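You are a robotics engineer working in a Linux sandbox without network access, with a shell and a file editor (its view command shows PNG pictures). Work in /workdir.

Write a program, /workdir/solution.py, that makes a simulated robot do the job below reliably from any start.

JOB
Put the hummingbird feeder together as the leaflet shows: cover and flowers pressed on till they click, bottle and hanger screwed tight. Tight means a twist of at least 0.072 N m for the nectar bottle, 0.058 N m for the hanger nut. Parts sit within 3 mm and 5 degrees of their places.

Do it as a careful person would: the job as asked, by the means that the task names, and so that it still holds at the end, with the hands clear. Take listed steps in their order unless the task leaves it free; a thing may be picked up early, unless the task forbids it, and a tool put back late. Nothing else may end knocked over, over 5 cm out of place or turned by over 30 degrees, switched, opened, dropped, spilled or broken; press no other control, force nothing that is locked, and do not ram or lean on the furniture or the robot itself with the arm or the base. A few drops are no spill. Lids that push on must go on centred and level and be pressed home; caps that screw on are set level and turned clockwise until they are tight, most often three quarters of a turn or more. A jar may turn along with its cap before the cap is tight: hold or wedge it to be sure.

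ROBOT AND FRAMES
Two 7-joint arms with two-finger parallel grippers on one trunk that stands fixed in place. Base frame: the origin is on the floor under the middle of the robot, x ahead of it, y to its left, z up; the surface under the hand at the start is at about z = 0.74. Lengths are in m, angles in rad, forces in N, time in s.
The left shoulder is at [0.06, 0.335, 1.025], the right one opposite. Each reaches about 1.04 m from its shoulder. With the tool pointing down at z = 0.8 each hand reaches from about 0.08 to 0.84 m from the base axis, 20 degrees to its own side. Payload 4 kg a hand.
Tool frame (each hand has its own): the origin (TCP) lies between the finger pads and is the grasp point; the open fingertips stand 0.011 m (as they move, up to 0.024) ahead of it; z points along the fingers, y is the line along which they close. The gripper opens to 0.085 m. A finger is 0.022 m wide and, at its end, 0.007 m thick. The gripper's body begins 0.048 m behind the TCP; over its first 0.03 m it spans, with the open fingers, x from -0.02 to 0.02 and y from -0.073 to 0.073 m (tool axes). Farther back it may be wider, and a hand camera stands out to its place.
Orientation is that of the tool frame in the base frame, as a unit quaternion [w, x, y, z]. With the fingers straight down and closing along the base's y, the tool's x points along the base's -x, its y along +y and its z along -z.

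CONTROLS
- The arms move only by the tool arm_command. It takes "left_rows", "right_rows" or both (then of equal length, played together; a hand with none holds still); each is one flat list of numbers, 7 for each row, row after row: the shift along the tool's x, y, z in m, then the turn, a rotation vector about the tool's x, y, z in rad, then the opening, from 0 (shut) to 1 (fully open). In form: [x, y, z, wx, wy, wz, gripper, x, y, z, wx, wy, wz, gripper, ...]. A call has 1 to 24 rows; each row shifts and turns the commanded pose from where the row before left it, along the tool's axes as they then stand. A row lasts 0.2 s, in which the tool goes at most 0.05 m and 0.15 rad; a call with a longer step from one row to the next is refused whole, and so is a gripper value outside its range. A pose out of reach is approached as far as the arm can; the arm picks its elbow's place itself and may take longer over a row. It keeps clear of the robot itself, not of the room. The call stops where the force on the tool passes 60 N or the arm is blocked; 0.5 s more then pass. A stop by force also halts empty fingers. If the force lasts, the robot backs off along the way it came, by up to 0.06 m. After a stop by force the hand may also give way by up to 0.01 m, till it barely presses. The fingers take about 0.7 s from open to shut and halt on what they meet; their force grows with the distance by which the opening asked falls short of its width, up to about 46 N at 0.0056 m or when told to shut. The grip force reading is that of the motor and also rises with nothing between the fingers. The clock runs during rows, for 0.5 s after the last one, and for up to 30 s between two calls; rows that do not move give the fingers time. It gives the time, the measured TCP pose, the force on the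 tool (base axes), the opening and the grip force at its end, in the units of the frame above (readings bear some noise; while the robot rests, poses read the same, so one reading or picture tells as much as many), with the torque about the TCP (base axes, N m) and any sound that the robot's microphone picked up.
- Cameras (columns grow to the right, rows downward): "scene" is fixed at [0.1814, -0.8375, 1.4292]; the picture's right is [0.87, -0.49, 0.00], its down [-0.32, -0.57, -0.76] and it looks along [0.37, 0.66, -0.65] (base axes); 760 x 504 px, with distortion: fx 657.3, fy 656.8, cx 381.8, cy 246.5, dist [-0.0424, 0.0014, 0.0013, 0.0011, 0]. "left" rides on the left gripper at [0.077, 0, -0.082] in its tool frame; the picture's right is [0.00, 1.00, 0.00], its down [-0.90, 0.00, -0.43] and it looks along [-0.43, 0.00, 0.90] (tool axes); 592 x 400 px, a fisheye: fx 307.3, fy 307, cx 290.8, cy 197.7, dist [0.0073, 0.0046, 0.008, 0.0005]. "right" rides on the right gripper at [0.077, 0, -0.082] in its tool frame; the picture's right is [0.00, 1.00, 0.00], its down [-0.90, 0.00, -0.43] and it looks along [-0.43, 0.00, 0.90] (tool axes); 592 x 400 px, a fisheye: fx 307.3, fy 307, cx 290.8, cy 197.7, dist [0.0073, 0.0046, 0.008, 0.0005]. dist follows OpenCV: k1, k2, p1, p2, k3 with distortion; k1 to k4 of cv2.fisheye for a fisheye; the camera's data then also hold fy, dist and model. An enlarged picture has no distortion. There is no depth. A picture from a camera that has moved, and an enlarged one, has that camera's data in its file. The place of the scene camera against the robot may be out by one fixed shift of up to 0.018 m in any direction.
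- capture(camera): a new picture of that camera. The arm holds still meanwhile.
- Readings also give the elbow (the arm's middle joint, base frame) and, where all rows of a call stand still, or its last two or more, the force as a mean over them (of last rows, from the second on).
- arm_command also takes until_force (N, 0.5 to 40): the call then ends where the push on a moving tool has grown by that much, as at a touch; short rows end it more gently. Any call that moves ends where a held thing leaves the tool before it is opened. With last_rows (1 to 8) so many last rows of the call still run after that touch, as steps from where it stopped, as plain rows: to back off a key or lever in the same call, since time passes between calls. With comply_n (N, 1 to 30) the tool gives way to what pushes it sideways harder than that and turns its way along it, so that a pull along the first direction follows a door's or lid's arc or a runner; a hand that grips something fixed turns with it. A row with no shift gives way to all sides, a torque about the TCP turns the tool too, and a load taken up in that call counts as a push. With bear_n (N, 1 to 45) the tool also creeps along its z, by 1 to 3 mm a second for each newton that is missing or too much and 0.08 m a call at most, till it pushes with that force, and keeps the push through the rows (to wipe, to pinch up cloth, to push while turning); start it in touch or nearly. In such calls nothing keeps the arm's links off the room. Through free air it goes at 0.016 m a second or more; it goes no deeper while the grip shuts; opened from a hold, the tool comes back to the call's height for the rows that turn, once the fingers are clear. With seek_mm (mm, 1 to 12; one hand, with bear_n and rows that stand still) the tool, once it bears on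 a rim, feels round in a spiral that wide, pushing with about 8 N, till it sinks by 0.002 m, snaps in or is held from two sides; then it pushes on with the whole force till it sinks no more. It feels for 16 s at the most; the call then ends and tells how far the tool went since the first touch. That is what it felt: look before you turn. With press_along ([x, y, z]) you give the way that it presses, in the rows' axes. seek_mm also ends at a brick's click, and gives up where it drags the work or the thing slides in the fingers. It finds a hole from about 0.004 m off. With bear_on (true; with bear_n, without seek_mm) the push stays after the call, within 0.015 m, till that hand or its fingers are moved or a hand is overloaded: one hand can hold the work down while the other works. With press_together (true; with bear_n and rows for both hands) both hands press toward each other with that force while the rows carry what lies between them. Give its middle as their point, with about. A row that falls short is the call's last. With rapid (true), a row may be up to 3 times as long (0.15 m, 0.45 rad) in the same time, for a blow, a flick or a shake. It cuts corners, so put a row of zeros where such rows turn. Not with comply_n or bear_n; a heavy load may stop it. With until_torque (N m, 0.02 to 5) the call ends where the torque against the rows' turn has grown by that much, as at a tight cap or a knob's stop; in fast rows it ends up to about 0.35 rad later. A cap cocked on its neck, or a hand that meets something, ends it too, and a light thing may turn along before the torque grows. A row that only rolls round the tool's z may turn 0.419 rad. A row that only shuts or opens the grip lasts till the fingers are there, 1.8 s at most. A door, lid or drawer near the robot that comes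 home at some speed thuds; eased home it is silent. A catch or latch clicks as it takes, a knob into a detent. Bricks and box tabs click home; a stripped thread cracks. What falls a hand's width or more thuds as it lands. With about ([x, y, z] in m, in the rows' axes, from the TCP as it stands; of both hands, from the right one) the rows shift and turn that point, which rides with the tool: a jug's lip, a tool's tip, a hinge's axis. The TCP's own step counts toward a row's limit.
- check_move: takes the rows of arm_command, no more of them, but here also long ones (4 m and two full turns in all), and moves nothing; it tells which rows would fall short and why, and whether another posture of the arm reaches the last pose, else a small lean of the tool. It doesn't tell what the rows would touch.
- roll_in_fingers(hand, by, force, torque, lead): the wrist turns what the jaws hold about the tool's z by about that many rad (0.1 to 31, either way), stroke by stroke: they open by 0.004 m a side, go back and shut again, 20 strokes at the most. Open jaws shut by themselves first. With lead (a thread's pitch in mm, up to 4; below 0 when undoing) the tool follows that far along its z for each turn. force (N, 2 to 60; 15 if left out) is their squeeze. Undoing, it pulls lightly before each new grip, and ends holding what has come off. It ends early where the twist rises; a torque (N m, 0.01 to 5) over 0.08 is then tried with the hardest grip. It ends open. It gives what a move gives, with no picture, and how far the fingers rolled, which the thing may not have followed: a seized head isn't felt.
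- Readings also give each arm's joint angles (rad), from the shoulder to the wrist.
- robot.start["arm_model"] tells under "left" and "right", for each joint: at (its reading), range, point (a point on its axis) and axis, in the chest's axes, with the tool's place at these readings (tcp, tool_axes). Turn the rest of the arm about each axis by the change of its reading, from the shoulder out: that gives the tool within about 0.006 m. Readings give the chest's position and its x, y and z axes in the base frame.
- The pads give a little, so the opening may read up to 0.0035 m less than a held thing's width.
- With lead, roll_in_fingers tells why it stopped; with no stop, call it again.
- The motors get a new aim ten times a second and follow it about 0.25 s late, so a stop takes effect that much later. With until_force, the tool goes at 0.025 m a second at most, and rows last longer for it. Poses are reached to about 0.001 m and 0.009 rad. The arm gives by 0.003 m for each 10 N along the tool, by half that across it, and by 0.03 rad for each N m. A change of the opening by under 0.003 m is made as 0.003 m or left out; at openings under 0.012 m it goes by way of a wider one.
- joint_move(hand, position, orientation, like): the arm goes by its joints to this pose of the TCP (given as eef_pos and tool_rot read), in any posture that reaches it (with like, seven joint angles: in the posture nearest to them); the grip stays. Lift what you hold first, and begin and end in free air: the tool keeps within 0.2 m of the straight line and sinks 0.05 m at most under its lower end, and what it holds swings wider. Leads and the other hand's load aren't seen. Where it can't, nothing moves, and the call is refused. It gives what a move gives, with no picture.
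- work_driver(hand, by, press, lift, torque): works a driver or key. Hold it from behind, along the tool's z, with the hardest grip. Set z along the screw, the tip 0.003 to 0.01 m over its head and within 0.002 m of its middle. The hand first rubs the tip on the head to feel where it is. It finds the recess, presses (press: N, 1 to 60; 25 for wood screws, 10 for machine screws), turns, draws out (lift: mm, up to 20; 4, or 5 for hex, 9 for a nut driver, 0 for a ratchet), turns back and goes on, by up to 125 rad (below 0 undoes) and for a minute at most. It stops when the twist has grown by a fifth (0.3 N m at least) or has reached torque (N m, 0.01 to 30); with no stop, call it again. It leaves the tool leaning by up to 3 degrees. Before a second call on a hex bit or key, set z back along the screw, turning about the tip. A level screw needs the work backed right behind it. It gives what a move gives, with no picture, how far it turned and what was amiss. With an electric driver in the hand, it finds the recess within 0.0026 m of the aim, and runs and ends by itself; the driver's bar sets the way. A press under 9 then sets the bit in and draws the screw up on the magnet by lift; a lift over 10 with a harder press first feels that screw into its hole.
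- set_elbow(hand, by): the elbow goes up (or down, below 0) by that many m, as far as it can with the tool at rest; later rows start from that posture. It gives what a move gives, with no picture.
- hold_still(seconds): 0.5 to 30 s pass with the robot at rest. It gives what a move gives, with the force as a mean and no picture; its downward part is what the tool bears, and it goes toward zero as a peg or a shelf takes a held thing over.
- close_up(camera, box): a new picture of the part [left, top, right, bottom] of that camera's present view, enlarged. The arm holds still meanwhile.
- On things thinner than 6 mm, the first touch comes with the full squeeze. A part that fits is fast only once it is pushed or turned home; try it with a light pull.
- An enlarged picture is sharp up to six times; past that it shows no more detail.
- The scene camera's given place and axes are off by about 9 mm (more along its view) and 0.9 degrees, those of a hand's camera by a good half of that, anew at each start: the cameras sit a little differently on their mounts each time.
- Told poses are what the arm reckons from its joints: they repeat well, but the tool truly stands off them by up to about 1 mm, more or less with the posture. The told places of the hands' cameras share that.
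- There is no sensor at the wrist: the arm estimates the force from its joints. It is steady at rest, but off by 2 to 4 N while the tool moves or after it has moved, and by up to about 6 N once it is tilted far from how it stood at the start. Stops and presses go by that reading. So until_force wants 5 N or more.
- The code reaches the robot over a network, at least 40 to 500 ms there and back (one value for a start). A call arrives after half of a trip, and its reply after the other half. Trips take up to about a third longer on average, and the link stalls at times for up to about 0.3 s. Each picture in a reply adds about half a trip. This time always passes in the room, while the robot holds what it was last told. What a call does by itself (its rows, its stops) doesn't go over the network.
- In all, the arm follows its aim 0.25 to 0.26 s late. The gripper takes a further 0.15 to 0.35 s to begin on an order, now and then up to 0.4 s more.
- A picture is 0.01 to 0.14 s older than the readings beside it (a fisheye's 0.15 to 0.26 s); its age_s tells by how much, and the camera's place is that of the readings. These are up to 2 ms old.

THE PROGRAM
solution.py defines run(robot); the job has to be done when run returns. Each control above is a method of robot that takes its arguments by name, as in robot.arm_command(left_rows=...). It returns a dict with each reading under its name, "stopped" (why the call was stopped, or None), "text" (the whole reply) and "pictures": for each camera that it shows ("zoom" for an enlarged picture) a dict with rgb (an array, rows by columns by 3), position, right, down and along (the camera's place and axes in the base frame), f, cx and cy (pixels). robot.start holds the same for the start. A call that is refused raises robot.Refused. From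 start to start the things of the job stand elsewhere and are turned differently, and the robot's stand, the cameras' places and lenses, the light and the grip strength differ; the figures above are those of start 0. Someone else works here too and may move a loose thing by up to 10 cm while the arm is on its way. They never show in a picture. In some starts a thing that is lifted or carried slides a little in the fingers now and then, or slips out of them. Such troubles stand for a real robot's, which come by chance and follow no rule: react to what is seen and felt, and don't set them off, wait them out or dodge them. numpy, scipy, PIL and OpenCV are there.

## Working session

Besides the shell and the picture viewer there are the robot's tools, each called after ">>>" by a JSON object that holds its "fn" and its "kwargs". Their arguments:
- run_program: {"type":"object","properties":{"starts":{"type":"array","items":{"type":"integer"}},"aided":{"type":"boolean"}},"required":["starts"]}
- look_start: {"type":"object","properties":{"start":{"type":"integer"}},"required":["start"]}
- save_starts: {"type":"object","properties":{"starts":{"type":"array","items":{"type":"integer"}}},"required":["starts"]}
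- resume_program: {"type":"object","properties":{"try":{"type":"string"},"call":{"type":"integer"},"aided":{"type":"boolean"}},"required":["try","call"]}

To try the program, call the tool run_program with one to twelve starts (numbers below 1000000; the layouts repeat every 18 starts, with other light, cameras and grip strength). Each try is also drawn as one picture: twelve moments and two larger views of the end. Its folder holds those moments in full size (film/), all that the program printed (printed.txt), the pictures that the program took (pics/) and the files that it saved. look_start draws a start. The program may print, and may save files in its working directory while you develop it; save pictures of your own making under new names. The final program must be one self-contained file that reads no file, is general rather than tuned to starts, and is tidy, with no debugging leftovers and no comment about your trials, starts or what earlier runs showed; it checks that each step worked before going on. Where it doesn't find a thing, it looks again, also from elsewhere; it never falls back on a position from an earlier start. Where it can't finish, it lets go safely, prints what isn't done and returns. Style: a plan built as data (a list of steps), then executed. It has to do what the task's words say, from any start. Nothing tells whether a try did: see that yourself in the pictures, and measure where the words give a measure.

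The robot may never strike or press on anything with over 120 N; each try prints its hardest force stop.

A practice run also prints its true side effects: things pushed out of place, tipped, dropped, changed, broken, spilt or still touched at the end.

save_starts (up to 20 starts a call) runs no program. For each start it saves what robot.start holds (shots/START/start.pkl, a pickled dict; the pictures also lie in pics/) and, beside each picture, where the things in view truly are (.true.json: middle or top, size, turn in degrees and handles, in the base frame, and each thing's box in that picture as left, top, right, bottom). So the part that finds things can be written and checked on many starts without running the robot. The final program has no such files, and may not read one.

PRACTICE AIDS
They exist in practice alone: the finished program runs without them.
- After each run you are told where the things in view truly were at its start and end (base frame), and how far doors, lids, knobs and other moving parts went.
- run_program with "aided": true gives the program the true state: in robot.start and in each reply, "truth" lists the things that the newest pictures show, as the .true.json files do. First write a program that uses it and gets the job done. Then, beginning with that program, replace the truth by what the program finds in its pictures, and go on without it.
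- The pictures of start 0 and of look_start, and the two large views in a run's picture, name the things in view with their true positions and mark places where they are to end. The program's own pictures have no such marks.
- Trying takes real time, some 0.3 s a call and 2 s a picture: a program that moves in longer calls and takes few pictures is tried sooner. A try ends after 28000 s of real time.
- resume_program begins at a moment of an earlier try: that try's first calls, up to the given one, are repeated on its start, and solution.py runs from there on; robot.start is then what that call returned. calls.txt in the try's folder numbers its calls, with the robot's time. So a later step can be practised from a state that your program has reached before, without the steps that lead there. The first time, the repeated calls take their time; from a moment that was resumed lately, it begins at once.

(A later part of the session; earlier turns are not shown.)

```bash
cd /workdir; cat dev/src/b_vision.py
```

```text
# ------------------------------------------------------------------------------- pictures

CAMERA = pose((0.077, 0, -0.0813), turn([0, -25.5 * DEG, 0]) @ turn(90 * DEG * UP))


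class Eye:
    """A hand camera: its lens, its error on the mount and the colour it gives the table."""

    def __init__(self, picture):
        self.lens = picture
        self.mount = np.eye(4)
        self.calibrated = False
        self.wood = None


def project(lens, camera, points):
    local = (points - camera[:3, 3]) @ camera[:3, :3]
    centre = np.array([lens["cx"], lens["cy"]])
    if lens.get("model") != "fisheye":
        return local[..., :2] / np.maximum(local[..., 2:], 0.003) * lens["f"] + centre
    radius = np.maximum(norm(local[..., :2], axis=-1, keepdims=True), 1e-9)
    slant = np.arctan2(radius, local[..., 2:])
    bent = slant * np.polyval([*lens["dist"][::-1], 1], np.minimum(slant, 1.3) ** 2)
    return local[..., :2] / radius * bent * [lens["f"], lens["fy"]] + centre


def chroma(rgb):
    """Redness and blueness against green, which do not depend on the brightness."""
    logs = np.log(rgb + 8.0)
    return logs[..., 0] - logs[..., 1], logs[..., 2] - logs[..., 1]


def paleness(rgb, wood):
    red, blue = chroma(rgb)
    return blue - wood[1] - (red - wood[0])


def has_colour(rgb, colour, wood):
    red, blue = chroma(rgb)
    red, blue = red - wood[0], blue - wood[1]
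    if colour == "red":
        return (red + 1.5 * np.maximum(blue, 0) > 0.43) & (red > 0.17) & (blue > -0.35)
    if colour == "green":
        return (red + 0.7 * np.minimum(blue, 0) < -0.27) & (red < -0.07) & (blue < 0.14)
    if colour == "yellow":
        return (blue < -0.38) & (red > -0.2) & (red < np.maximum(0.5, -blue))
    if colour == "brown":
        return (red > 0.13) & (red < 0.6) & (blue > -0.55) & (rgb[..., 1] < 0.62 * wood[2])
    if colour == "glass":
        return (blue - red > 0.15) & (red < -0.08) & (rgb[..., 1] > 0.35 * wood[2])
    return (blue - red > 0.04) & (red > -0.3) & (rgb[..., 1] > 0.45 * wood[2])


def colour_mask(rgb, colour, wood):
    """Where a picture has a colour. White has to be paler than what lies round it."""
    mask = has_colour(rgb, colour, wood)
    if colour == "white":
        pale = np.clip(128 + 400 * paleness(rgb, wood), 0, 255)
        mask &= pale > cv2.medianBlur(pale.astype(np.uint8), 75) + 400 * 0.12
    return mask


def is_border(inner, outer, colour, wood):
    """Whether a colour ends between these inner and outer samples."""
    if colour == "dark":
        darker = inner[..., 0] < 0.62 * outer[..., 0]
        return np.any([has_colour(outer, round_it, wood)
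                       & (darker | ~has_colour(inner, round_it, wood))
                       for round_it in ("red", "yellow")], axis=0)
    if colour == "white":
        brighter = np.log((inner[..., 1] + 8) / (outer[..., 1] + 8))
        return has_colour(inner, colour, wood) & (
            paleness(inner, wood) - paleness(outer, wood) + 0.3 * brighter > 0.1)
    return has_colour(inner, colour, wood) & ~has_colour(outer, colour, wood)


class View:
    """A picture from a hand camera, with the hand and its load that stand in front of it."""

    def __init__(self, picture, eye, opening):
        self.picture, self.eye = picture, eye
        self.rgb = cv2.GaussianBlur(picture["rgb"].astype(np.float32), (0, 0), 0.7)
        self.told = pose(picture["position"],
                         np.array([picture["right"], picture["down"], picture["along"]]).T)
        self.tool = self.told @ inv(CAMERA)
        self.screens = [Body("hand", self.tool,
                             [p for p in hand_shape(opening) if p.tag != "rear"])]

    @property
    def camera(self):
        return self.told @ self.eye.mount

    def project(self, points):
        return project(self.picture, self.camera, points)

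    def sample(self, pixels):
        pixels = pixels.astype(np.float32)
        return cv2.remap(self.rgb, pixels[..., 0], pixels[..., 1], cv2.INTER_LINEAR,
                         borderMode=cv2.BORDER_CONSTANT)

    def pixels_per_metre(self, point):
        return self.picture["f"] / ((point - self.camera[:3, 3]) @ self.camera[:3, 2])

    def level_shift(self, point, pixels):
        """The level shift of a point that moves it by so many pixels in an enlarged picture."""
        lens, camera = self.picture, self.camera
        seen = (self.project(point) + pixels - [lens["cx"], lens["cy"]]) / lens["f"]
        ray = camera[:3, :3] @ [*seen, 1]
        return camera[:3, 3] + ray * (point[2] - camera[2, 3]) / ray[2] - point


Painted = namedtuple("Painted", "piece points pixels hull")


def paint(view, bodies, scale=1.0):
    """Paints the bodies' pieces from far to near. Each pixel tells its piece, or -1."""
    height, width = np.round(np.array(view.rgb.shape[:2]) * scale).astype(int)
    canvas = np.full((height, width), -1, np.int16)
    painted = []
    for body in bodies:
        points = body.points()
        pixels = np.clip(view.project(points), -4000, 4000)
        starts = np.cumsum([0] + [len(p.points) for p in body.pieces])
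        facing = np.sign(body.axis @ (view.camera[:3, 3] - body.middle()))
        for index in np.argsort([facing * p.level for p in body.pieces], kind="stable"):
            span = slice(starts[index], starts[index + 1])
            hull = cv2.convexHull(pixels[span].astype(np.float32), returnPoints=False)[:, 0]
            corners = ((pixels[span][hull] + 0.5) * scale - 0.5) * 16
            cv2.fillConvexPoly(canvas, np.round(corners).astype(np.int32), len(painted), shift=4)
            painted.append(Painted(body.pieces[index], points[span], pixels[span], hull))
    return canvas, painted


def outline(view, body, tags):
    """Points on the body's visible colour borders, with their normals in the picture."""
    end_on = abs(np.cos(angle(body.axis, view.camera[:3, 3] - body.middle()))) > 0.7
    canvas, painted = paint(view, [body] + view.screens)
    colours = np.array([p.piece.colour for p in painted] + [""])
    edges = [(np.full(len(p.hull), number), p.points[p.hull], np.roll(p.points[p.hull], -1, 0),
              p.pixels[p.hull], np.roll(p.pixels[p.hull], -1, 0))
             for number, p in enumerate(painted[:len(body.pieces)])
             if (tags is None or p.piece.tag in tags) and not (end_on and p.piece.tag in FAINT)]
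    owner, begin, end, first, last = (np.concatenate(column) for column in zip(*edges))
    length = np.maximum(norm(last - first, axis=1), 1e-6)
    run = np.concatenate([[0], np.cumsum(length)])
    marks = np.arange(2, run[-1], 4.0)
    edge = np.searchsorted(run, marks) - 1
    share = ((marks - run[edge]) / length[edge])[:, None]
    points = begin[edge] + share * (end - begin)[edge]
    pixels = first[edge] + share * (last - first)[edge]
    normals = ((last - first) / length[:, None])[edge, ::-1] * [1, -1]
    keep = np.all((pixels > 5) & (pixels < np.array(canvas.shape[::-1]) - 6), axis=1)
    owner, points, pixels, normals = owner[edge][keep], points[keep], pixels[keep], normals[keep]
    inner, outer = (canvas[tuple(np.round(pixels + step * normals).astype(int).T[::-1])]
                    for step in (-2.5, 2.5))
    keep = (colours[inner] == colours[owner]) & (colours[outer] != colours[owner]) & (outer < owner)
    return points[keep], normals[keep], colours[owner[keep]]


def find_edges(view, pixels, normals, colours, reach):
    """How far along each normal the border of that colour lies, and whether there is one."""
    steps = np.arange(-reach - 3, reach + 3.01, 0.5)
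    profiles = view.sample(pixels[:, None] + normals[:, None] * steps[None, :, None])
    slope = norm(gaussian_filter1d(profiles, 1.4, axis=1, order=1), axis=2)
    inner, outer = profiles[:, :-12], profiles[:, 12:]
    border = norm(inner - outer, axis=2) > 0.1 * view.eye.wood[2]
    for colour in set(colours):
        rows = colours == colour
        border[rows] &= is_border(inner[rows], outer[rows], colour, view.eye.wood)
    strength = slope[:, 6:-6] * border * np.exp(-0.5 * (steps[6:-6] / reach) ** 2)
    best = np.argmax(strength, axis=1) + 6
    before, peak, after = (slope[np.arange(len(best)), best + k] for k in (-1, 0, 1))
    fine = 0.25 * (before - after) / np.minimum(before - 2 * peak + after, -1e-6)
    return steps[best] + np.clip(fine, -0.5, 0.5), border.any(axis=1)


# A body laid over a picture, with the lengths of its outline that lie on an edge and off one.
Match = namedtuple("Match", "body found missed")


def trusted(match, share=0.6, length=15 * MM):
    return match.found > length and match.found > share * (match.found + match.missed)


def align(views, body, slack, pivot=None, tags=None, reaches=(5, 2.5, 1.2, 0.8), mount_slack=None):
    """Moves the body till its outline lies on the edges in the pictures.

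    slack tells how far it may shift (mm) and turn (degrees) along the axes of the pivot pose.
    With mount_slack the camera's error on its mount is solved for as well.
    """
    eye = views[0].eye
    pivot = pose(body.middle()) if pivot is None else pivot
    units = np.array([MM] * 3 + [DEG] * 3)
    spread = np.concatenate([np.multiply(part, units) for part in (slack, mount_slack) if part])
    first_mount = eye.mount

    def motion(x):
        return pivot @ pose(x[:3], turn(x[3:6])) @ inv(pivot)

    def mount(x):
        return first_mount @ pose(x[6:9], turn(x[9:])) if mount_slack else first_mount

    def misfit(x, sightings):
        move, error = motion(x), mount(x)
        return np.concatenate([
            np.sum((project(view.picture, view.told @ error, apply(move, points)) - edges)
                   * normals, axis=1) / scale
            for view, points, normals, edges, scale in sightings])

    x = np.zeros(len(spread))
    for reach in reaches:
        eye.mount, move, sightings, spacings, total = mount(x), motion(x), [], [], 0.0
        for view in views:
            now = body.at(move @ body.place)
            scale = view.pixels_per_metre(now.middle())
            points, normals, colours = outline(view, now, tags)
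            if len(points) == 0:
                continue
            pixels = view.project(points)
            offsets, seen = find_edges(view, pixels, normals, colours, max(3, reach * MM * scale))
            sightings.append((view, apply(inv(move), points[seen]), normals[seen],
                              (pixels + offsets[:, None] * normals)[seen], scale))
            spacings += [4 / scale] * int(seen.sum())
            total += 4 / scale * np.sum(seen | (colours != "glass"))
        if len(spacings) < 6:
            eye.mount = first_mount
            return Match(body, 0.0, max(total, MM))
        softness = max(0.25, reach / 4) * MM
        shares = np.array(spacings) / max(4 * MM, total / (16 * len(views)))
        for _ in range(5):
            residual = misfit(x, sightings)
            slopes = np.stack([misfit(x + 0.01 * step, sightings) - residual
                               for step in np.diag(spread)], axis=1) / 0.01
            weights = shares / (softness ** 2 + residual ** 2)
            x = x - spread * np.linalg.solve(
                slopes.T @ (weights[:, None] * slopes) + np.eye(len(x)),
                slopes.T @ (weights * residual) + x / spread)
    eye.mount = mount(x)
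    found = float(np.sum(np.array(spacings)[abs(misfit(x, sightings)) < 0.75 * MM]))
    return Match(body.at(motion(x) @ body.place), found, total - found)


def follow(view, body, slack, pivot):
    """Aligns a body, but keeps its height along the pivot's z unless its size speaks against it.

    The pivot's z points down, the way that a thing is more likely to have gone.
    """
    reaches = (9, 5, 2.5, 1.2, 0.8)
    match = align([view], body, slack, pivot, reaches=reaches)
    slide = (match.body.position - body.position) @ pivot[:3, 2]
    if -2 < slide / max(MM, 28 * MM ** 2 / body.radius) < 1:
        match = align([view], body, (*slack[:2], 0.1, *slack[3:]), pivot, reaches=reaches)
    return match


def overlaps(view, guesses, reach, known=()):
    """Slides each guess over the table to where its colours fit; gives (score, body) pairs."""
    scale = 0.25
    small = cv2.resize(view.rgb, None, fx=scale, fy=scale, interpolation=cv2.INTER_AREA)
    hidden = paint(view, [*known, *view.screens], scale)[0] >= 0
    margin = int(np.ceil(reach * view.pixels_per_metre(guesses[0].middle()) * scale))
    masks = {}
    results = []
    for guess in guesses:
        canvas, painted = paint(view, [guess], scale)
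        colours = np.array([p.piece.colour for p in painted] + [""])
        scores, total = 0.0, 0
        for colour in set(colours) - {"", "dark"}:
            inside = (colours == colour)[canvas].astype(np.uint8)
            band = cv2.dilate(inside, np.ones((3, 3)), iterations=4) - inside
            if not (inside.any() and band.any()):
                continue
            if colour not in masks:
                mask = np.where(hidden, 0.4, colour_mask(small, colour, view.eye.wood))
                masks[colour] = np.pad(mask.astype(np.float32), margin, constant_values=0.4)
            weights = inside / inside.sum() - band / band.sum()
            scores = scores + inside.sum() * cv2.matchTemplate(
                masks[colour], weights.astype(np.float32), cv2.TM_CCORR)
            total += inside.sum()
        _, score, _, where = cv2.minMaxLoc(scores / total) if total else (0, 0, 0, (0, 0))
        shift = view.level_shift(guess.middle(), (np.array(where) - margin) / scale)
        results.append((score, guess.at(shifted(guess.place, shift))))
    return results


def best_first(scored):
    return sorted(scored, key=lambda entry: -entry[0])


def best_spin(view, body, reach):
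    """The body slid and turned about its own axis to where its colours fit best."""
    period = PERIODS.get(body.kind, 1) if body.pieces is SHAPES[body.kind] else 360
    return best_first(overlaps(view, [body.spun(by * DEG) for by in range(0, period, 6)],
                               reach))[0][1]


def best_match(matches, share=0.6):
    """The body of the trusted match that explains most, a level one in case of doubt."""
    good = [(match.found - 2 * match.missed + 0.025 * (np.sin(match.body.tilt) < 0.1), match.body)
            for match in matches if trusted(match, share)]
    return best_first(good)[0][1] if good else None


def resting(kind, spot, support=TABLE):
    """The ways in which a part can rest with its main colour at a spot."""
    guesses = []
    for tilt in RESTS.get(kind, (0,)):
        period = PERIODS.get(kind, 1) if tilt in (0, 180) else 360
        for yaw in np.arange(0, period, 5 if period == 60 else 12):
            body = Body(kind, pose(axes=turn(yaw * DEG * UP) @ turn([tilt * DEG, 0, 0])))
            shift = [*(spot - body.middle(COLOURS[kind]))[:2], support - body.bottom]
            guesses.append(body.at(shifted(body.place, shift)))
    return guesses


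def settle(view, body):
    """Lays a resting body exactly over the picture."""
    lying = 5 * DEG < body.tilt < 175 * DEG
    height, lean = (2, 10) if lying and body.kind == "flower" else (0.2, 0.5 if lying else 0.05)
    if not view.eye.calibrated:
        height = 5
    plain = not lying and body.kind not in PERIODS and len(body.pieces) == len(SHAPES[body.kind])
    return align([view], body, (8, 8, height, lean, lean, 0.01 if plain else 10))


def shortlist(scored, count, apart):
    """The best guesses, leaving out those that are much like a better one."""
    chosen = []
    for _, body in best_first(scored):
        if len(chosen) < count and all(body.kind != other.kind or angle(body.axis, other.axis) > apart
                                       for other in chosen):
            chosen.append(body)
    return chosen


def respun(view, body):
    return body.at(pose(body.position, best_spin(view, body, 0.002).place[:3, :3]))


def candidates(view, guesses, reach):
    """The likely ones among the guesses, each laid exactly over the picture, level ones first."""
    scored, matches = overlaps(view, guesses, reach), []
    likely = [entry for entry in scored if entry[0] > max(0.25, best_first(scored)[0][0] - 0.25)]
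    for tilt in sorted({round(body.tilt, 2) for _, body in likely}, key=np.sin):
        alike = [entry for entry in likely if round(entry[1].tilt, 2) == tilt]
        for body in shortlist(alike, 4, 30 * DEG):
            matches.append(settle(view, body))
            if body.kind == "flower" and not trusted(matches[-1], 0.9):
                matches[-1] = settle(view, respun(view, matches[-1].body))
        if any(trusted(match, 0.85) for match in matches):
            break
    return matches


def right_way_round(view, moat):
    """The moat, turned over if need be: at its open end the rim stands out from the inside."""
    facing = np.cos(angle(moat.axis, view.camera[:3, 3] - moat.middle()))
    height = moat.pieces[0].points[:, 2].max()
    rings = np.array([[(*spot, height * (facing > 0)) for spot in spots(radius * MM, 24)]
                      for radius in (20, 15)])
    rim, inside = np.log(view.sample(view.project(apply(moat.place, rings)))[..., 0] + 8)
    if abs(facing) < 0.3 or (np.median(abs(rim - inside)) > 0.1) == (facing > 0):
        return moat
    return moat.at(moat.place @ pose(height * UP, turn([np.pi, 0, 0])))


def attitudes(kind):
    """A part in all the attitudes in which it may have fallen."""
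    wide = kind in ("ring", "cover", "guard")
    step = 8 if wide or kind == "bottle" else 20
    return [Body(kind, pose(axes=turn(tilt * heading(yaw)))).spun(spin * DEG)
            for tilt in np.arange(0, 45 if wide else 181, step) * DEG
            for yaw in np.linspace(0, 2 * np.pi, 1 + int(360 / step * np.sin(tilt)), False)
            for spin in ((0, 45, 90, 135) if kind == "nut" else (0,))]


def crossing(views, points):
    """The point nearest to the lines of sight to these points, and how far they miss it."""
    rays = [point - view.camera[:3, 3] for view, point in zip(views, points)]
    across = [np.eye(3) - np.outer(ray, ray) / (ray @ ray) for ray in rays]
    centre = np.linalg.solve(sum(across) + 1e-3 * np.eye(3),
                             sum(a @ p for a, p in zip(across, points)) + 1e-3 * points[0])
    return centre, norm(across[0] @ (points[0] - centre))


def has_twin(part, known):
    """Whether a like part is known in that place, loose or joined to the feeder."""
    return any(norm(part.middle() - apply(body.place, piece.points.mean(axis=0))) < 0.015
               for body in known for piece in body.pieces if piece.tag == part.kind)


def recognise_astray(views, kind, spot, reach, known, hints):
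    """A part in any attitude and at any height, from two pictures; None if it is not there."""
    guesses = attitudes(kind)
    for sample, span in ((guesses[::3], reach), (guesses, 0.015)):
        sample, scored = [guess.centred(spot) for guess in sample], []
        for pair in zip(*(overlaps(view, sample, span, known) for view in views)):
            centre, miss = crossing(views, [body.middle() for _, body in pair])
            body = pair[0][1].centred(centre)
            sunk = max(0, TABLE - body.bottom - 0.01)
            scored.append((pair[0][0] + pair[1][0] - (miss + sunk) / 0.03, body))
        spot = best_first(scored)[0][1].middle()
    matches = []
    for body in [*shortlist(scored, 8, (25 if kind == "flower" else 12) * DEG), *hints]:
        body = respun(views[0], align(views, body, (6, 6, 6, 10, 10, 10), reaches=(9, 5)).body)
        match = align(views, body, (6, 6, 6, 10, 10, 10), reaches=(6, 3, 2, 1.2, 0.8))
        if match.body.bottom > TABLE - 3 * MM and not has_twin(match.body, known):
            matches.append(match)
    return best_match(matches, 0.55)


CELL = 2 * MM
GRID = np.stack(np.meshgrid(np.arange(0.24, 1.0, CELL), np.arange(-0.66, 0.66, CELL),
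                            TABLE + 0.01, indexing="ij"), axis=-1)[:, :, 0]


class TableMap:
    """A whole picture of a hand camera, spread out on the table."""

    def __init__(self, view):
        self.view = view
        self.pixels = view.project(GRID).astype(np.float32)
        self.rgb = view.sample(self.pixels)
        self.hidden = self.covered(view.screens, 8)
        self.hidden[[0, -1]] = self.hidden[:, [0, -1]] = True

    def wood(self):
        """The table's redness, blueness and brightness, leaving out what the sun bleaches."""
        seen = self.rgb[~self.hidden & (abs(GRID[..., 0] - 0.58) < 0.15)]
        red, blue = chroma(seen)
        warm = red - blue >= min(0.22, np.percentile(red - blue, 70))
        return np.median([red[warm], blue[warm], seen[warm, 1]], axis=1)

    def covered(self, bodies, margin):
        """The cells that lie behind these bodies or outside the picture."""
        canvas = (paint(self.view, bodies)[0] >= 0).astype(np.uint8)
        canvas = cv2.dilate(canvas, np.ones((3, 3)), iterations=margin)
        return cv2.remap(canvas, self.pixels, None, cv2.INTER_NEAREST, borderValue=1) > 0

    def patches(self, colour, left_out):
        """The connected patches of a colour as masks, the largest first."""
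        mask = colour_mask(self.rgb, colour, self.view.eye.wood) & ~left_out
        mask = cv2.morphologyEx(mask.astype(np.uint8), cv2.MORPH_CLOSE, np.ones((3, 3)))
        _, labels, stats, _ = cv2.connectedComponentsWithStats(mask)
        areas = stats[1:, cv2.CC_STAT_AREA] * CELL ** 2
        return [labels == k + 1 for k in np.argsort(-areas) if areas[k] > 120 * MM ** 2]


def find_leaflet(views):
    """The leaflet, if it is in view: the place at which most of its drawings are seen."""
    feet = np.stack(np.meshgrid(np.arange(0.6, 1.0, 0.005), np.arange(-0.35, 0.35, 0.005), TABLE),
                    axis=-1)[:, :, 0]
    yaws = np.arange(-16, 16.1, 2) * DEG
    scores = np.zeros((len(yaws), *feet.shape[:2]))
    for view, colour in itertools.product(views, DRAWINGS):
        mask = has_colour(view.rgb, colour, view.eye.wood) & (paint(view, view.screens)[0] < 0)
        mask = mask.astype(np.float32)
        blobs = cv2.GaussianBlur(mask, (0, 0), 2) - cv2.GaussianBlur(mask, (0, 0), 25)
        for (score, yaw), (left, up) in itertools.product(zip(scores, yaws), DRAWINGS[colour]):
            spot = turn(yaw * UP) @ [up * np.cos(LEAFLET_LEAN), left, up * np.sin(LEAFLET_LEAN)]
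            pixels = view.project(feet + spot * MM).astype(np.float32)
            score += cv2.remap(blobs, pixels, None, cv2.INTER_LINEAR)
    turned, *cell = np.unravel_index(scores.argmax(), scores.shape)
    place = pose(feet[tuple(cell)], turn(yaws[turned] * UP))
    return [Body("leaflet", place)] if scores.max() > 6 else []
```

```bash
cd /workdir; cat dev/src/c_arm.py
```

```text
# ----------------------------------------------------------------------------------- arms

FULL_OPENING = 0.085
UPPER_ARM, FOREARM, WRIST = 0.42, 0.314, 0.3095
HOME_JOINTS = [-0.75, 0.22, -0.68, 1.72, 0.14, 1.25, 1.61]


class Link:
    """The line to the robot. It keeps the newest readings and counts the clicks heard."""

    def __init__(self, robot):
        self.robot, self.readings = robot, robot.start
        self.clicks, self.at_rest = 0, True

    def call(self, control, **arguments):
        try:
            reply = getattr(self.robot, control)(**arguments)
        except self.robot.Refused as refusal:
            raise Setback(f"{control} was refused: {refusal}") from None
        if "left_eef_pos" in reply:
            self.readings, self.at_rest = reply, control == "hold_still"
        heard = str(reply.get("heard"))
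        self.clicks += heard.count("snap") + heard.count("click") - heard.count("pop")
        return reply

    def picture(self, control, **arguments):
        """A picture is older than its pose, so the arms have to come to rest before it."""
        if not self.at_rest:
            self.call("hold_still", seconds=0.7)
        pictures = self.call(control, **arguments)["pictures"]
        return pictures.get("zoom") or pictures[arguments["camera"]]


class Arm:
    """One arm with its gripper, its camera and the load that it holds (in its tool frame)."""

    def __init__(self, link, name):
        self.link, self.name = link, name
        self.side = 1 if name == "left" else -1
        self.shoulder = np.array([0.06, 0.335 * self.side, 1.025])
        self.home = pose((0.38, 0.46 * self.side, 1.06), downward(self.side * 90 * DEG))
        self.eye = Eye(link.readings["pictures"][name])
        self.aim, self.opening = self.tool, FULL_OPENING
        self.load = self.grip = None

    def reading(self, name):
        return np.array(self.link.readings[f"{self.name}_{name}"])

    @property
    def tool(self):
        axes = Rotation.from_quat(np.roll(self.reading("tool_rot"), -1)).as_matrix()
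        return pose(self.reading("eef_pos"), axes)

    @property
    def width(self):
        return float(self.reading("gripper_width"))

    @property
    def held(self):
        """The load in the base frame."""
        return self.load.at(self.tool @ self.load.place)

    def points(self, opening=None):
        """Points on the hand and its load, in the tool frame."""
        hand = hand_points(opening or self.width)
        return np.vstack([hand, self.load.points()[::3]]) if self.load else hand

    def posture(self, tool):
        """A pose's lean from the vertical, its yaw, and that yaw from the wrist's mid-range."""
        ahead = ahead_of(tool)
        wrist = backed(tool, WRIST)[:3, 3] - self.shoulder
        middle = np.arctan2(wrist[1], wrist[0]) + self.side * 163 * DEG
        twist = wrap(np.arctan2(ahead[1], ahead[0]) - middle)
        return swing(-UP, tool[:3, 2]), middle + twist, twist

    def serves(self, spot, reach=0.655):
        """Whether the hand can work upright over a spot on the table."""
        return norm((spot - self.shoulder)[:2]) < reach and -self.side * spot[1] < 0.16

    def winding(self):
        """The whole turn, if any, by which the wrist is wound past what its pose tells."""
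        by_joint = -self.side * self.reading("joint angles")[6] - self.posture(self.aim)[2]
        return by_joint - wrap(by_joint)

    def strain(self, tool):
        """0 for an easy pose, 1 at the end of the arm's range; the elbow is taken to be up."""
        wrist = backed(tool, WRIST)[:3, 3] - self.shoulder
        reach = norm(wrist)
        along = (reach ** 2 + UPPER_ARM ** 2 - FOREARM ** 2) / (2 * reach)
        upward = UP - wrist * wrist[2] / reach ** 2
        elbow = (along * wrist / reach
                 + np.sqrt(max(0, UPPER_ARM ** 2 - along ** 2)) * upward / norm(upward))
        return max(ramp(reach, 0.67, 0.728), ramp(reach, 0.32, 0.26),
                   ramp(angle(wrist - elbow, tool[:3, 2]), 100 * DEG, 117 * DEG),
                   ramp(abs(self.posture(tool)[2]), 115 * DEG, 168 * DEG),
                   ramp(-self.side * tool[1, 3], 0.08, 0.25))

    def rows(self, poses, pace, turn_pace):
        rows, here = [], self.aim
        for target in poses:
            distance, bend = difference(here, target)
            count = max(1, int(np.ceil(max(distance / pace, bend / turn_pace))))
            step = (target[:3, 3] - here[:3, 3]) / count
            vector = turn_vector(here[:3, :3].T @ target[:3, :3]) / count
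            for _ in range(count):
                rows.append([*(step @ here[:3, :3]), *vector, self.opening / FULL_OPENING])
                here = pose(here[:3, 3] + step, here[:3, :3] @ turn(vector))
        return rows

    def send(self, control, rows, **options):
        options[f"{self.name}_rows"] = np.ravel(rows).tolist()
        return self.link.call(control, **options)

    def can_reach(self, path, beyond=()):
        rows = self.rows([*path[::-1 - len(path) // 14][::-1], *beyond], np.inf, np.inf)
        return "every row is in reach" in self.send("check_move", rows)["text"]

    def move(self, *poses, pace=0.048, **options):
        """Goes through the poses in straight lines. Tells whether it ended at a touch."""
        for _ in range(2):
            rows, stop = self.rows(poses, pace, 0.145), None
            while rows and not stop:
                stop, rows = self.send("arm_command", rows[:24], **options)["stopped"], rows[24:]
            distance, bend = difference(self.tool, poses[-1])
            self.aim, poses = self.tool, poses[-1:]
            if stop and "left the tool" in stop:
                self.load = None
                raise Setback("the part slipped out of the fingers")
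            if stop and not ("seek_mm" in options or "as much as was asked" in stop):
                raise Setback(stop)
            if stop or "bear_n" in options:
                return bool(stop)
            if distance < 1.5 * MM and bend < 1 * DEG:
                self.aim = between(self.tool, poses[-1], 0.5)
            if distance < 6 * MM and bend < 4 * DEG:
                return False
            if distance > 0.02:
                break
        raise Setback(f"the {self.name} arm fell short")

    def centre(self, point):
        """Corrects the last move till the load, or else the TCP, is right over a point."""
        for _ in range(2):
            error = (point - (self.held.position if self.load else self.tool[:3, 3])) * [1, 1, 0]
            if norm(error) > 0.3 * MM:
                self.move(shifted(self.aim, error))

    def press(self, force, rows=8, **options):
        """Bears straight down with that force."""
        along = (-UP @ self.aim[:3, :3]).tolist()
        self.move(*[self.aim] * rows, bear_n=force, press_along=along, **options)

    def seek(self):
        """Feels round for the hole under the load; if it does not sink, it goes back."""
        first = self.aim
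        self.press(12, seek_mm=4)
        self.press(2)
        if first[2, 3] - self.aim[2, 3] < 1.5 * MM:
            self.move(shifted(self.aim, (first - self.aim)[:3, 3] * [1, 1, 0]), pace=0.002)

    def set_opening(self, opening):
        self.opening = opening
        self.move(self.aim)

    def close(self, grip, kind):
        self.set_opening(grip.shut * MM)
        if abs(self.width / MM - grip.width) > min(grip.play, 0.7 * grip.width):
            raise Setback(f"the fingers missed the {kind}")

    def swing_home(self):
        """Goes home by the joints, into the usual posture. Tells whether a way was found."""
        quaternion = np.roll(Rotation.from_matrix(self.home[:3, :3]).as_quat(), 1)
        for _ in range(6):
            with suppress(Setback):
                self.link.call("joint_move", hand=self.name, position=self.home[:3, 3].tolist(),
                               orientation=quaternion.tolist(), like=HOME_JOINTS)
                self.aim = self.tool
                return True
        return False

    def twist(self):
        """The torque that ebbs away while the hand rests: it has turned at least that hard."""
        first = self.reading("wrist_torque")[2]
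        self.link.call("hold_still", seconds=3)
        self.link.call("hold_still", seconds=0.5)
        return first - self.reading("wrist_torque")[2]

    def capture(self):
        return View(self.link.picture("capture", camera=self.name), self.eye, self.width)

    def zoom(self, points, margin):
        """An enlarged picture of these points and a margin round them."""
        camera = self.tool @ CAMERA @ self.eye.mount
        pixels = project(self.eye.lens, camera, points)
        low, high = pixels.min(axis=0), pixels.max(axis=0)
        scale = self.eye.lens["f"] / norm(points.mean(axis=0) - camera[:3, 3])
        half = np.maximum((high - low) / 2 + margin * scale, 50)
        box = np.clip([(low + high) / 2 - half, (low + high) / 2 + half], 0,
                      self.eye.lens["rgb"].shape[1::-1])
        if np.any(box[1] - box[0] < 30):
            raise Setback("the part is out of the camera's view")
        picture = self.link.picture("close_up", camera=self.name, box=box.astype(int).ravel().tolist())
        return View(picture, self.eye, self.width)


# ----------------------------------------------------------------------------- free space

def nearby(columns, points, margin):
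    """The columns that come within a margin of the points' bounding box."""
    low, high = points.min(axis=0) - margin, points.max(axis=0) + margin
    outside = np.maximum(low[:2] - columns[:, :2], columns[:, :2] - high[:2]).max(axis=1)
    return columns[(outside < columns[:, 2]) & (columns[:, 3] > low[2])]


def gaps(points, columns):
    """How far each point is beside each column, and how far over it."""
    beside = np.hypot(points[:, :1] - columns[:, 0], points[:, 1:2] - columns[:, 1])
    return beside - columns[:, 2], points[:, 2:] - columns[:, 3]


def clearance(points, columns, enough=0.04):
    beside, over = gaps(points, nearby(columns, points, enough))
    return np.min(np.maximum(beside, over), initial=enough)


def lift_needed(points, columns):
    beside, over = gaps(points, nearby(columns, points, 0.018))
    return max(0.0, 0.018 - np.min(over[beside < 0.012], initial=points[:, 2].min() - TABLE))


def lifted_path(arm, corners, points, columns):
    """Poses through the corners (position, lean, yaw), raised over what stands in the way.

    They come with a cost for strain, for length and for carrying a load high or over things.
    """
    states = [corners[0]]
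    for first, last in zip(corners, corners[1:]):
        change = last - first
        rows = max(norm(change[:3]) / 0.04, (norm(change[3:6]) + abs(change[6])) / 0.14)
        states += list(np.linspace(first, last, 2 * int(rows) + 3)[1:])
    poses = [pose(state[:3], turn(state[3:6]) @ downward(state[6])) for state in states]
    lifts = np.array([lift_needed(apply(tool, points), columns) for tool in poses])
    levels = np.array([tool[2, 3] for tool in poses])
    needed = maximum_filter1d(np.where(lifts > 0, levels + lifts, 0), 5)
    heights = np.maximum(levels, needed)
    heights = np.minimum(np.maximum.accumulate(heights),
                         np.maximum.accumulate(heights[::-1])[::-1])
    path = [shifted(tool, rise * UP) for tool, rise in zip(poses, heights - levels)][::2]
    cost = max(map(arm.strain, path)) + len(path) / 100
    if not arm.load:
        return path, cost + 4 * (heights - levels).max()
    middles = np.array([apply(tool, arm.load.middle()) for tool in poses])
    under = np.where(gaps(middles, columns)[0] < 0.01, columns[:, 3] - TABLE, 0)
    return path, cost + 2 * under.max(axis=1, initial=0).sum() + 0.3 * (heights - levels.min()).sum()


def routes(arm, goal, columns, opening=None, detours=()):
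    """Paths that take the hand and its load to the goal without touching anything, best first."""
    start, end = (np.hstack([tool[:3, 3], *arm.posture(tool)[:2]]) for tool in (arm.aim, goal))
    start[6] += arm.winding()
    points = arm.points(opening and max(opening, arm.width))
    inward = np.array([0.42, 0.15 * arm.side, max(start[2], end[2])])
    ways = [[start, end]] + [[start, np.hstack([spot, start[3:]]), np.hstack([spot, end[3:]]), end]
                             for spot in (start[:3], end[:3], inward)]
    for spot in detours:
        before, after = norm(spot[:2] - start[:2]), norm(end[:2] - spot[:2])
        corner = (start * after + end * before) / (before + after)
        ways.append([start, np.hstack([spot[:2], min(start[2], end[2]), corner[3:]]), end])
    easy, others = max(arm.strain(arm.aim), arm.strain(goal)) + (0.2 if arm.load else 0.6), []
    for corners in ways:
        path, cost = lifted_path(arm, corners, points, columns)
        if path[0][2, 3] > start[2] + MM:
            path.insert(0, path[0])
        if path[-1][2, 3] > end[2] + MM:
            path += [path[-1], goal]
        if cost < easy:
            yield path
        else:
            others.append((-cost, path))
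    yield from (path for _, path in best_first(others))
```

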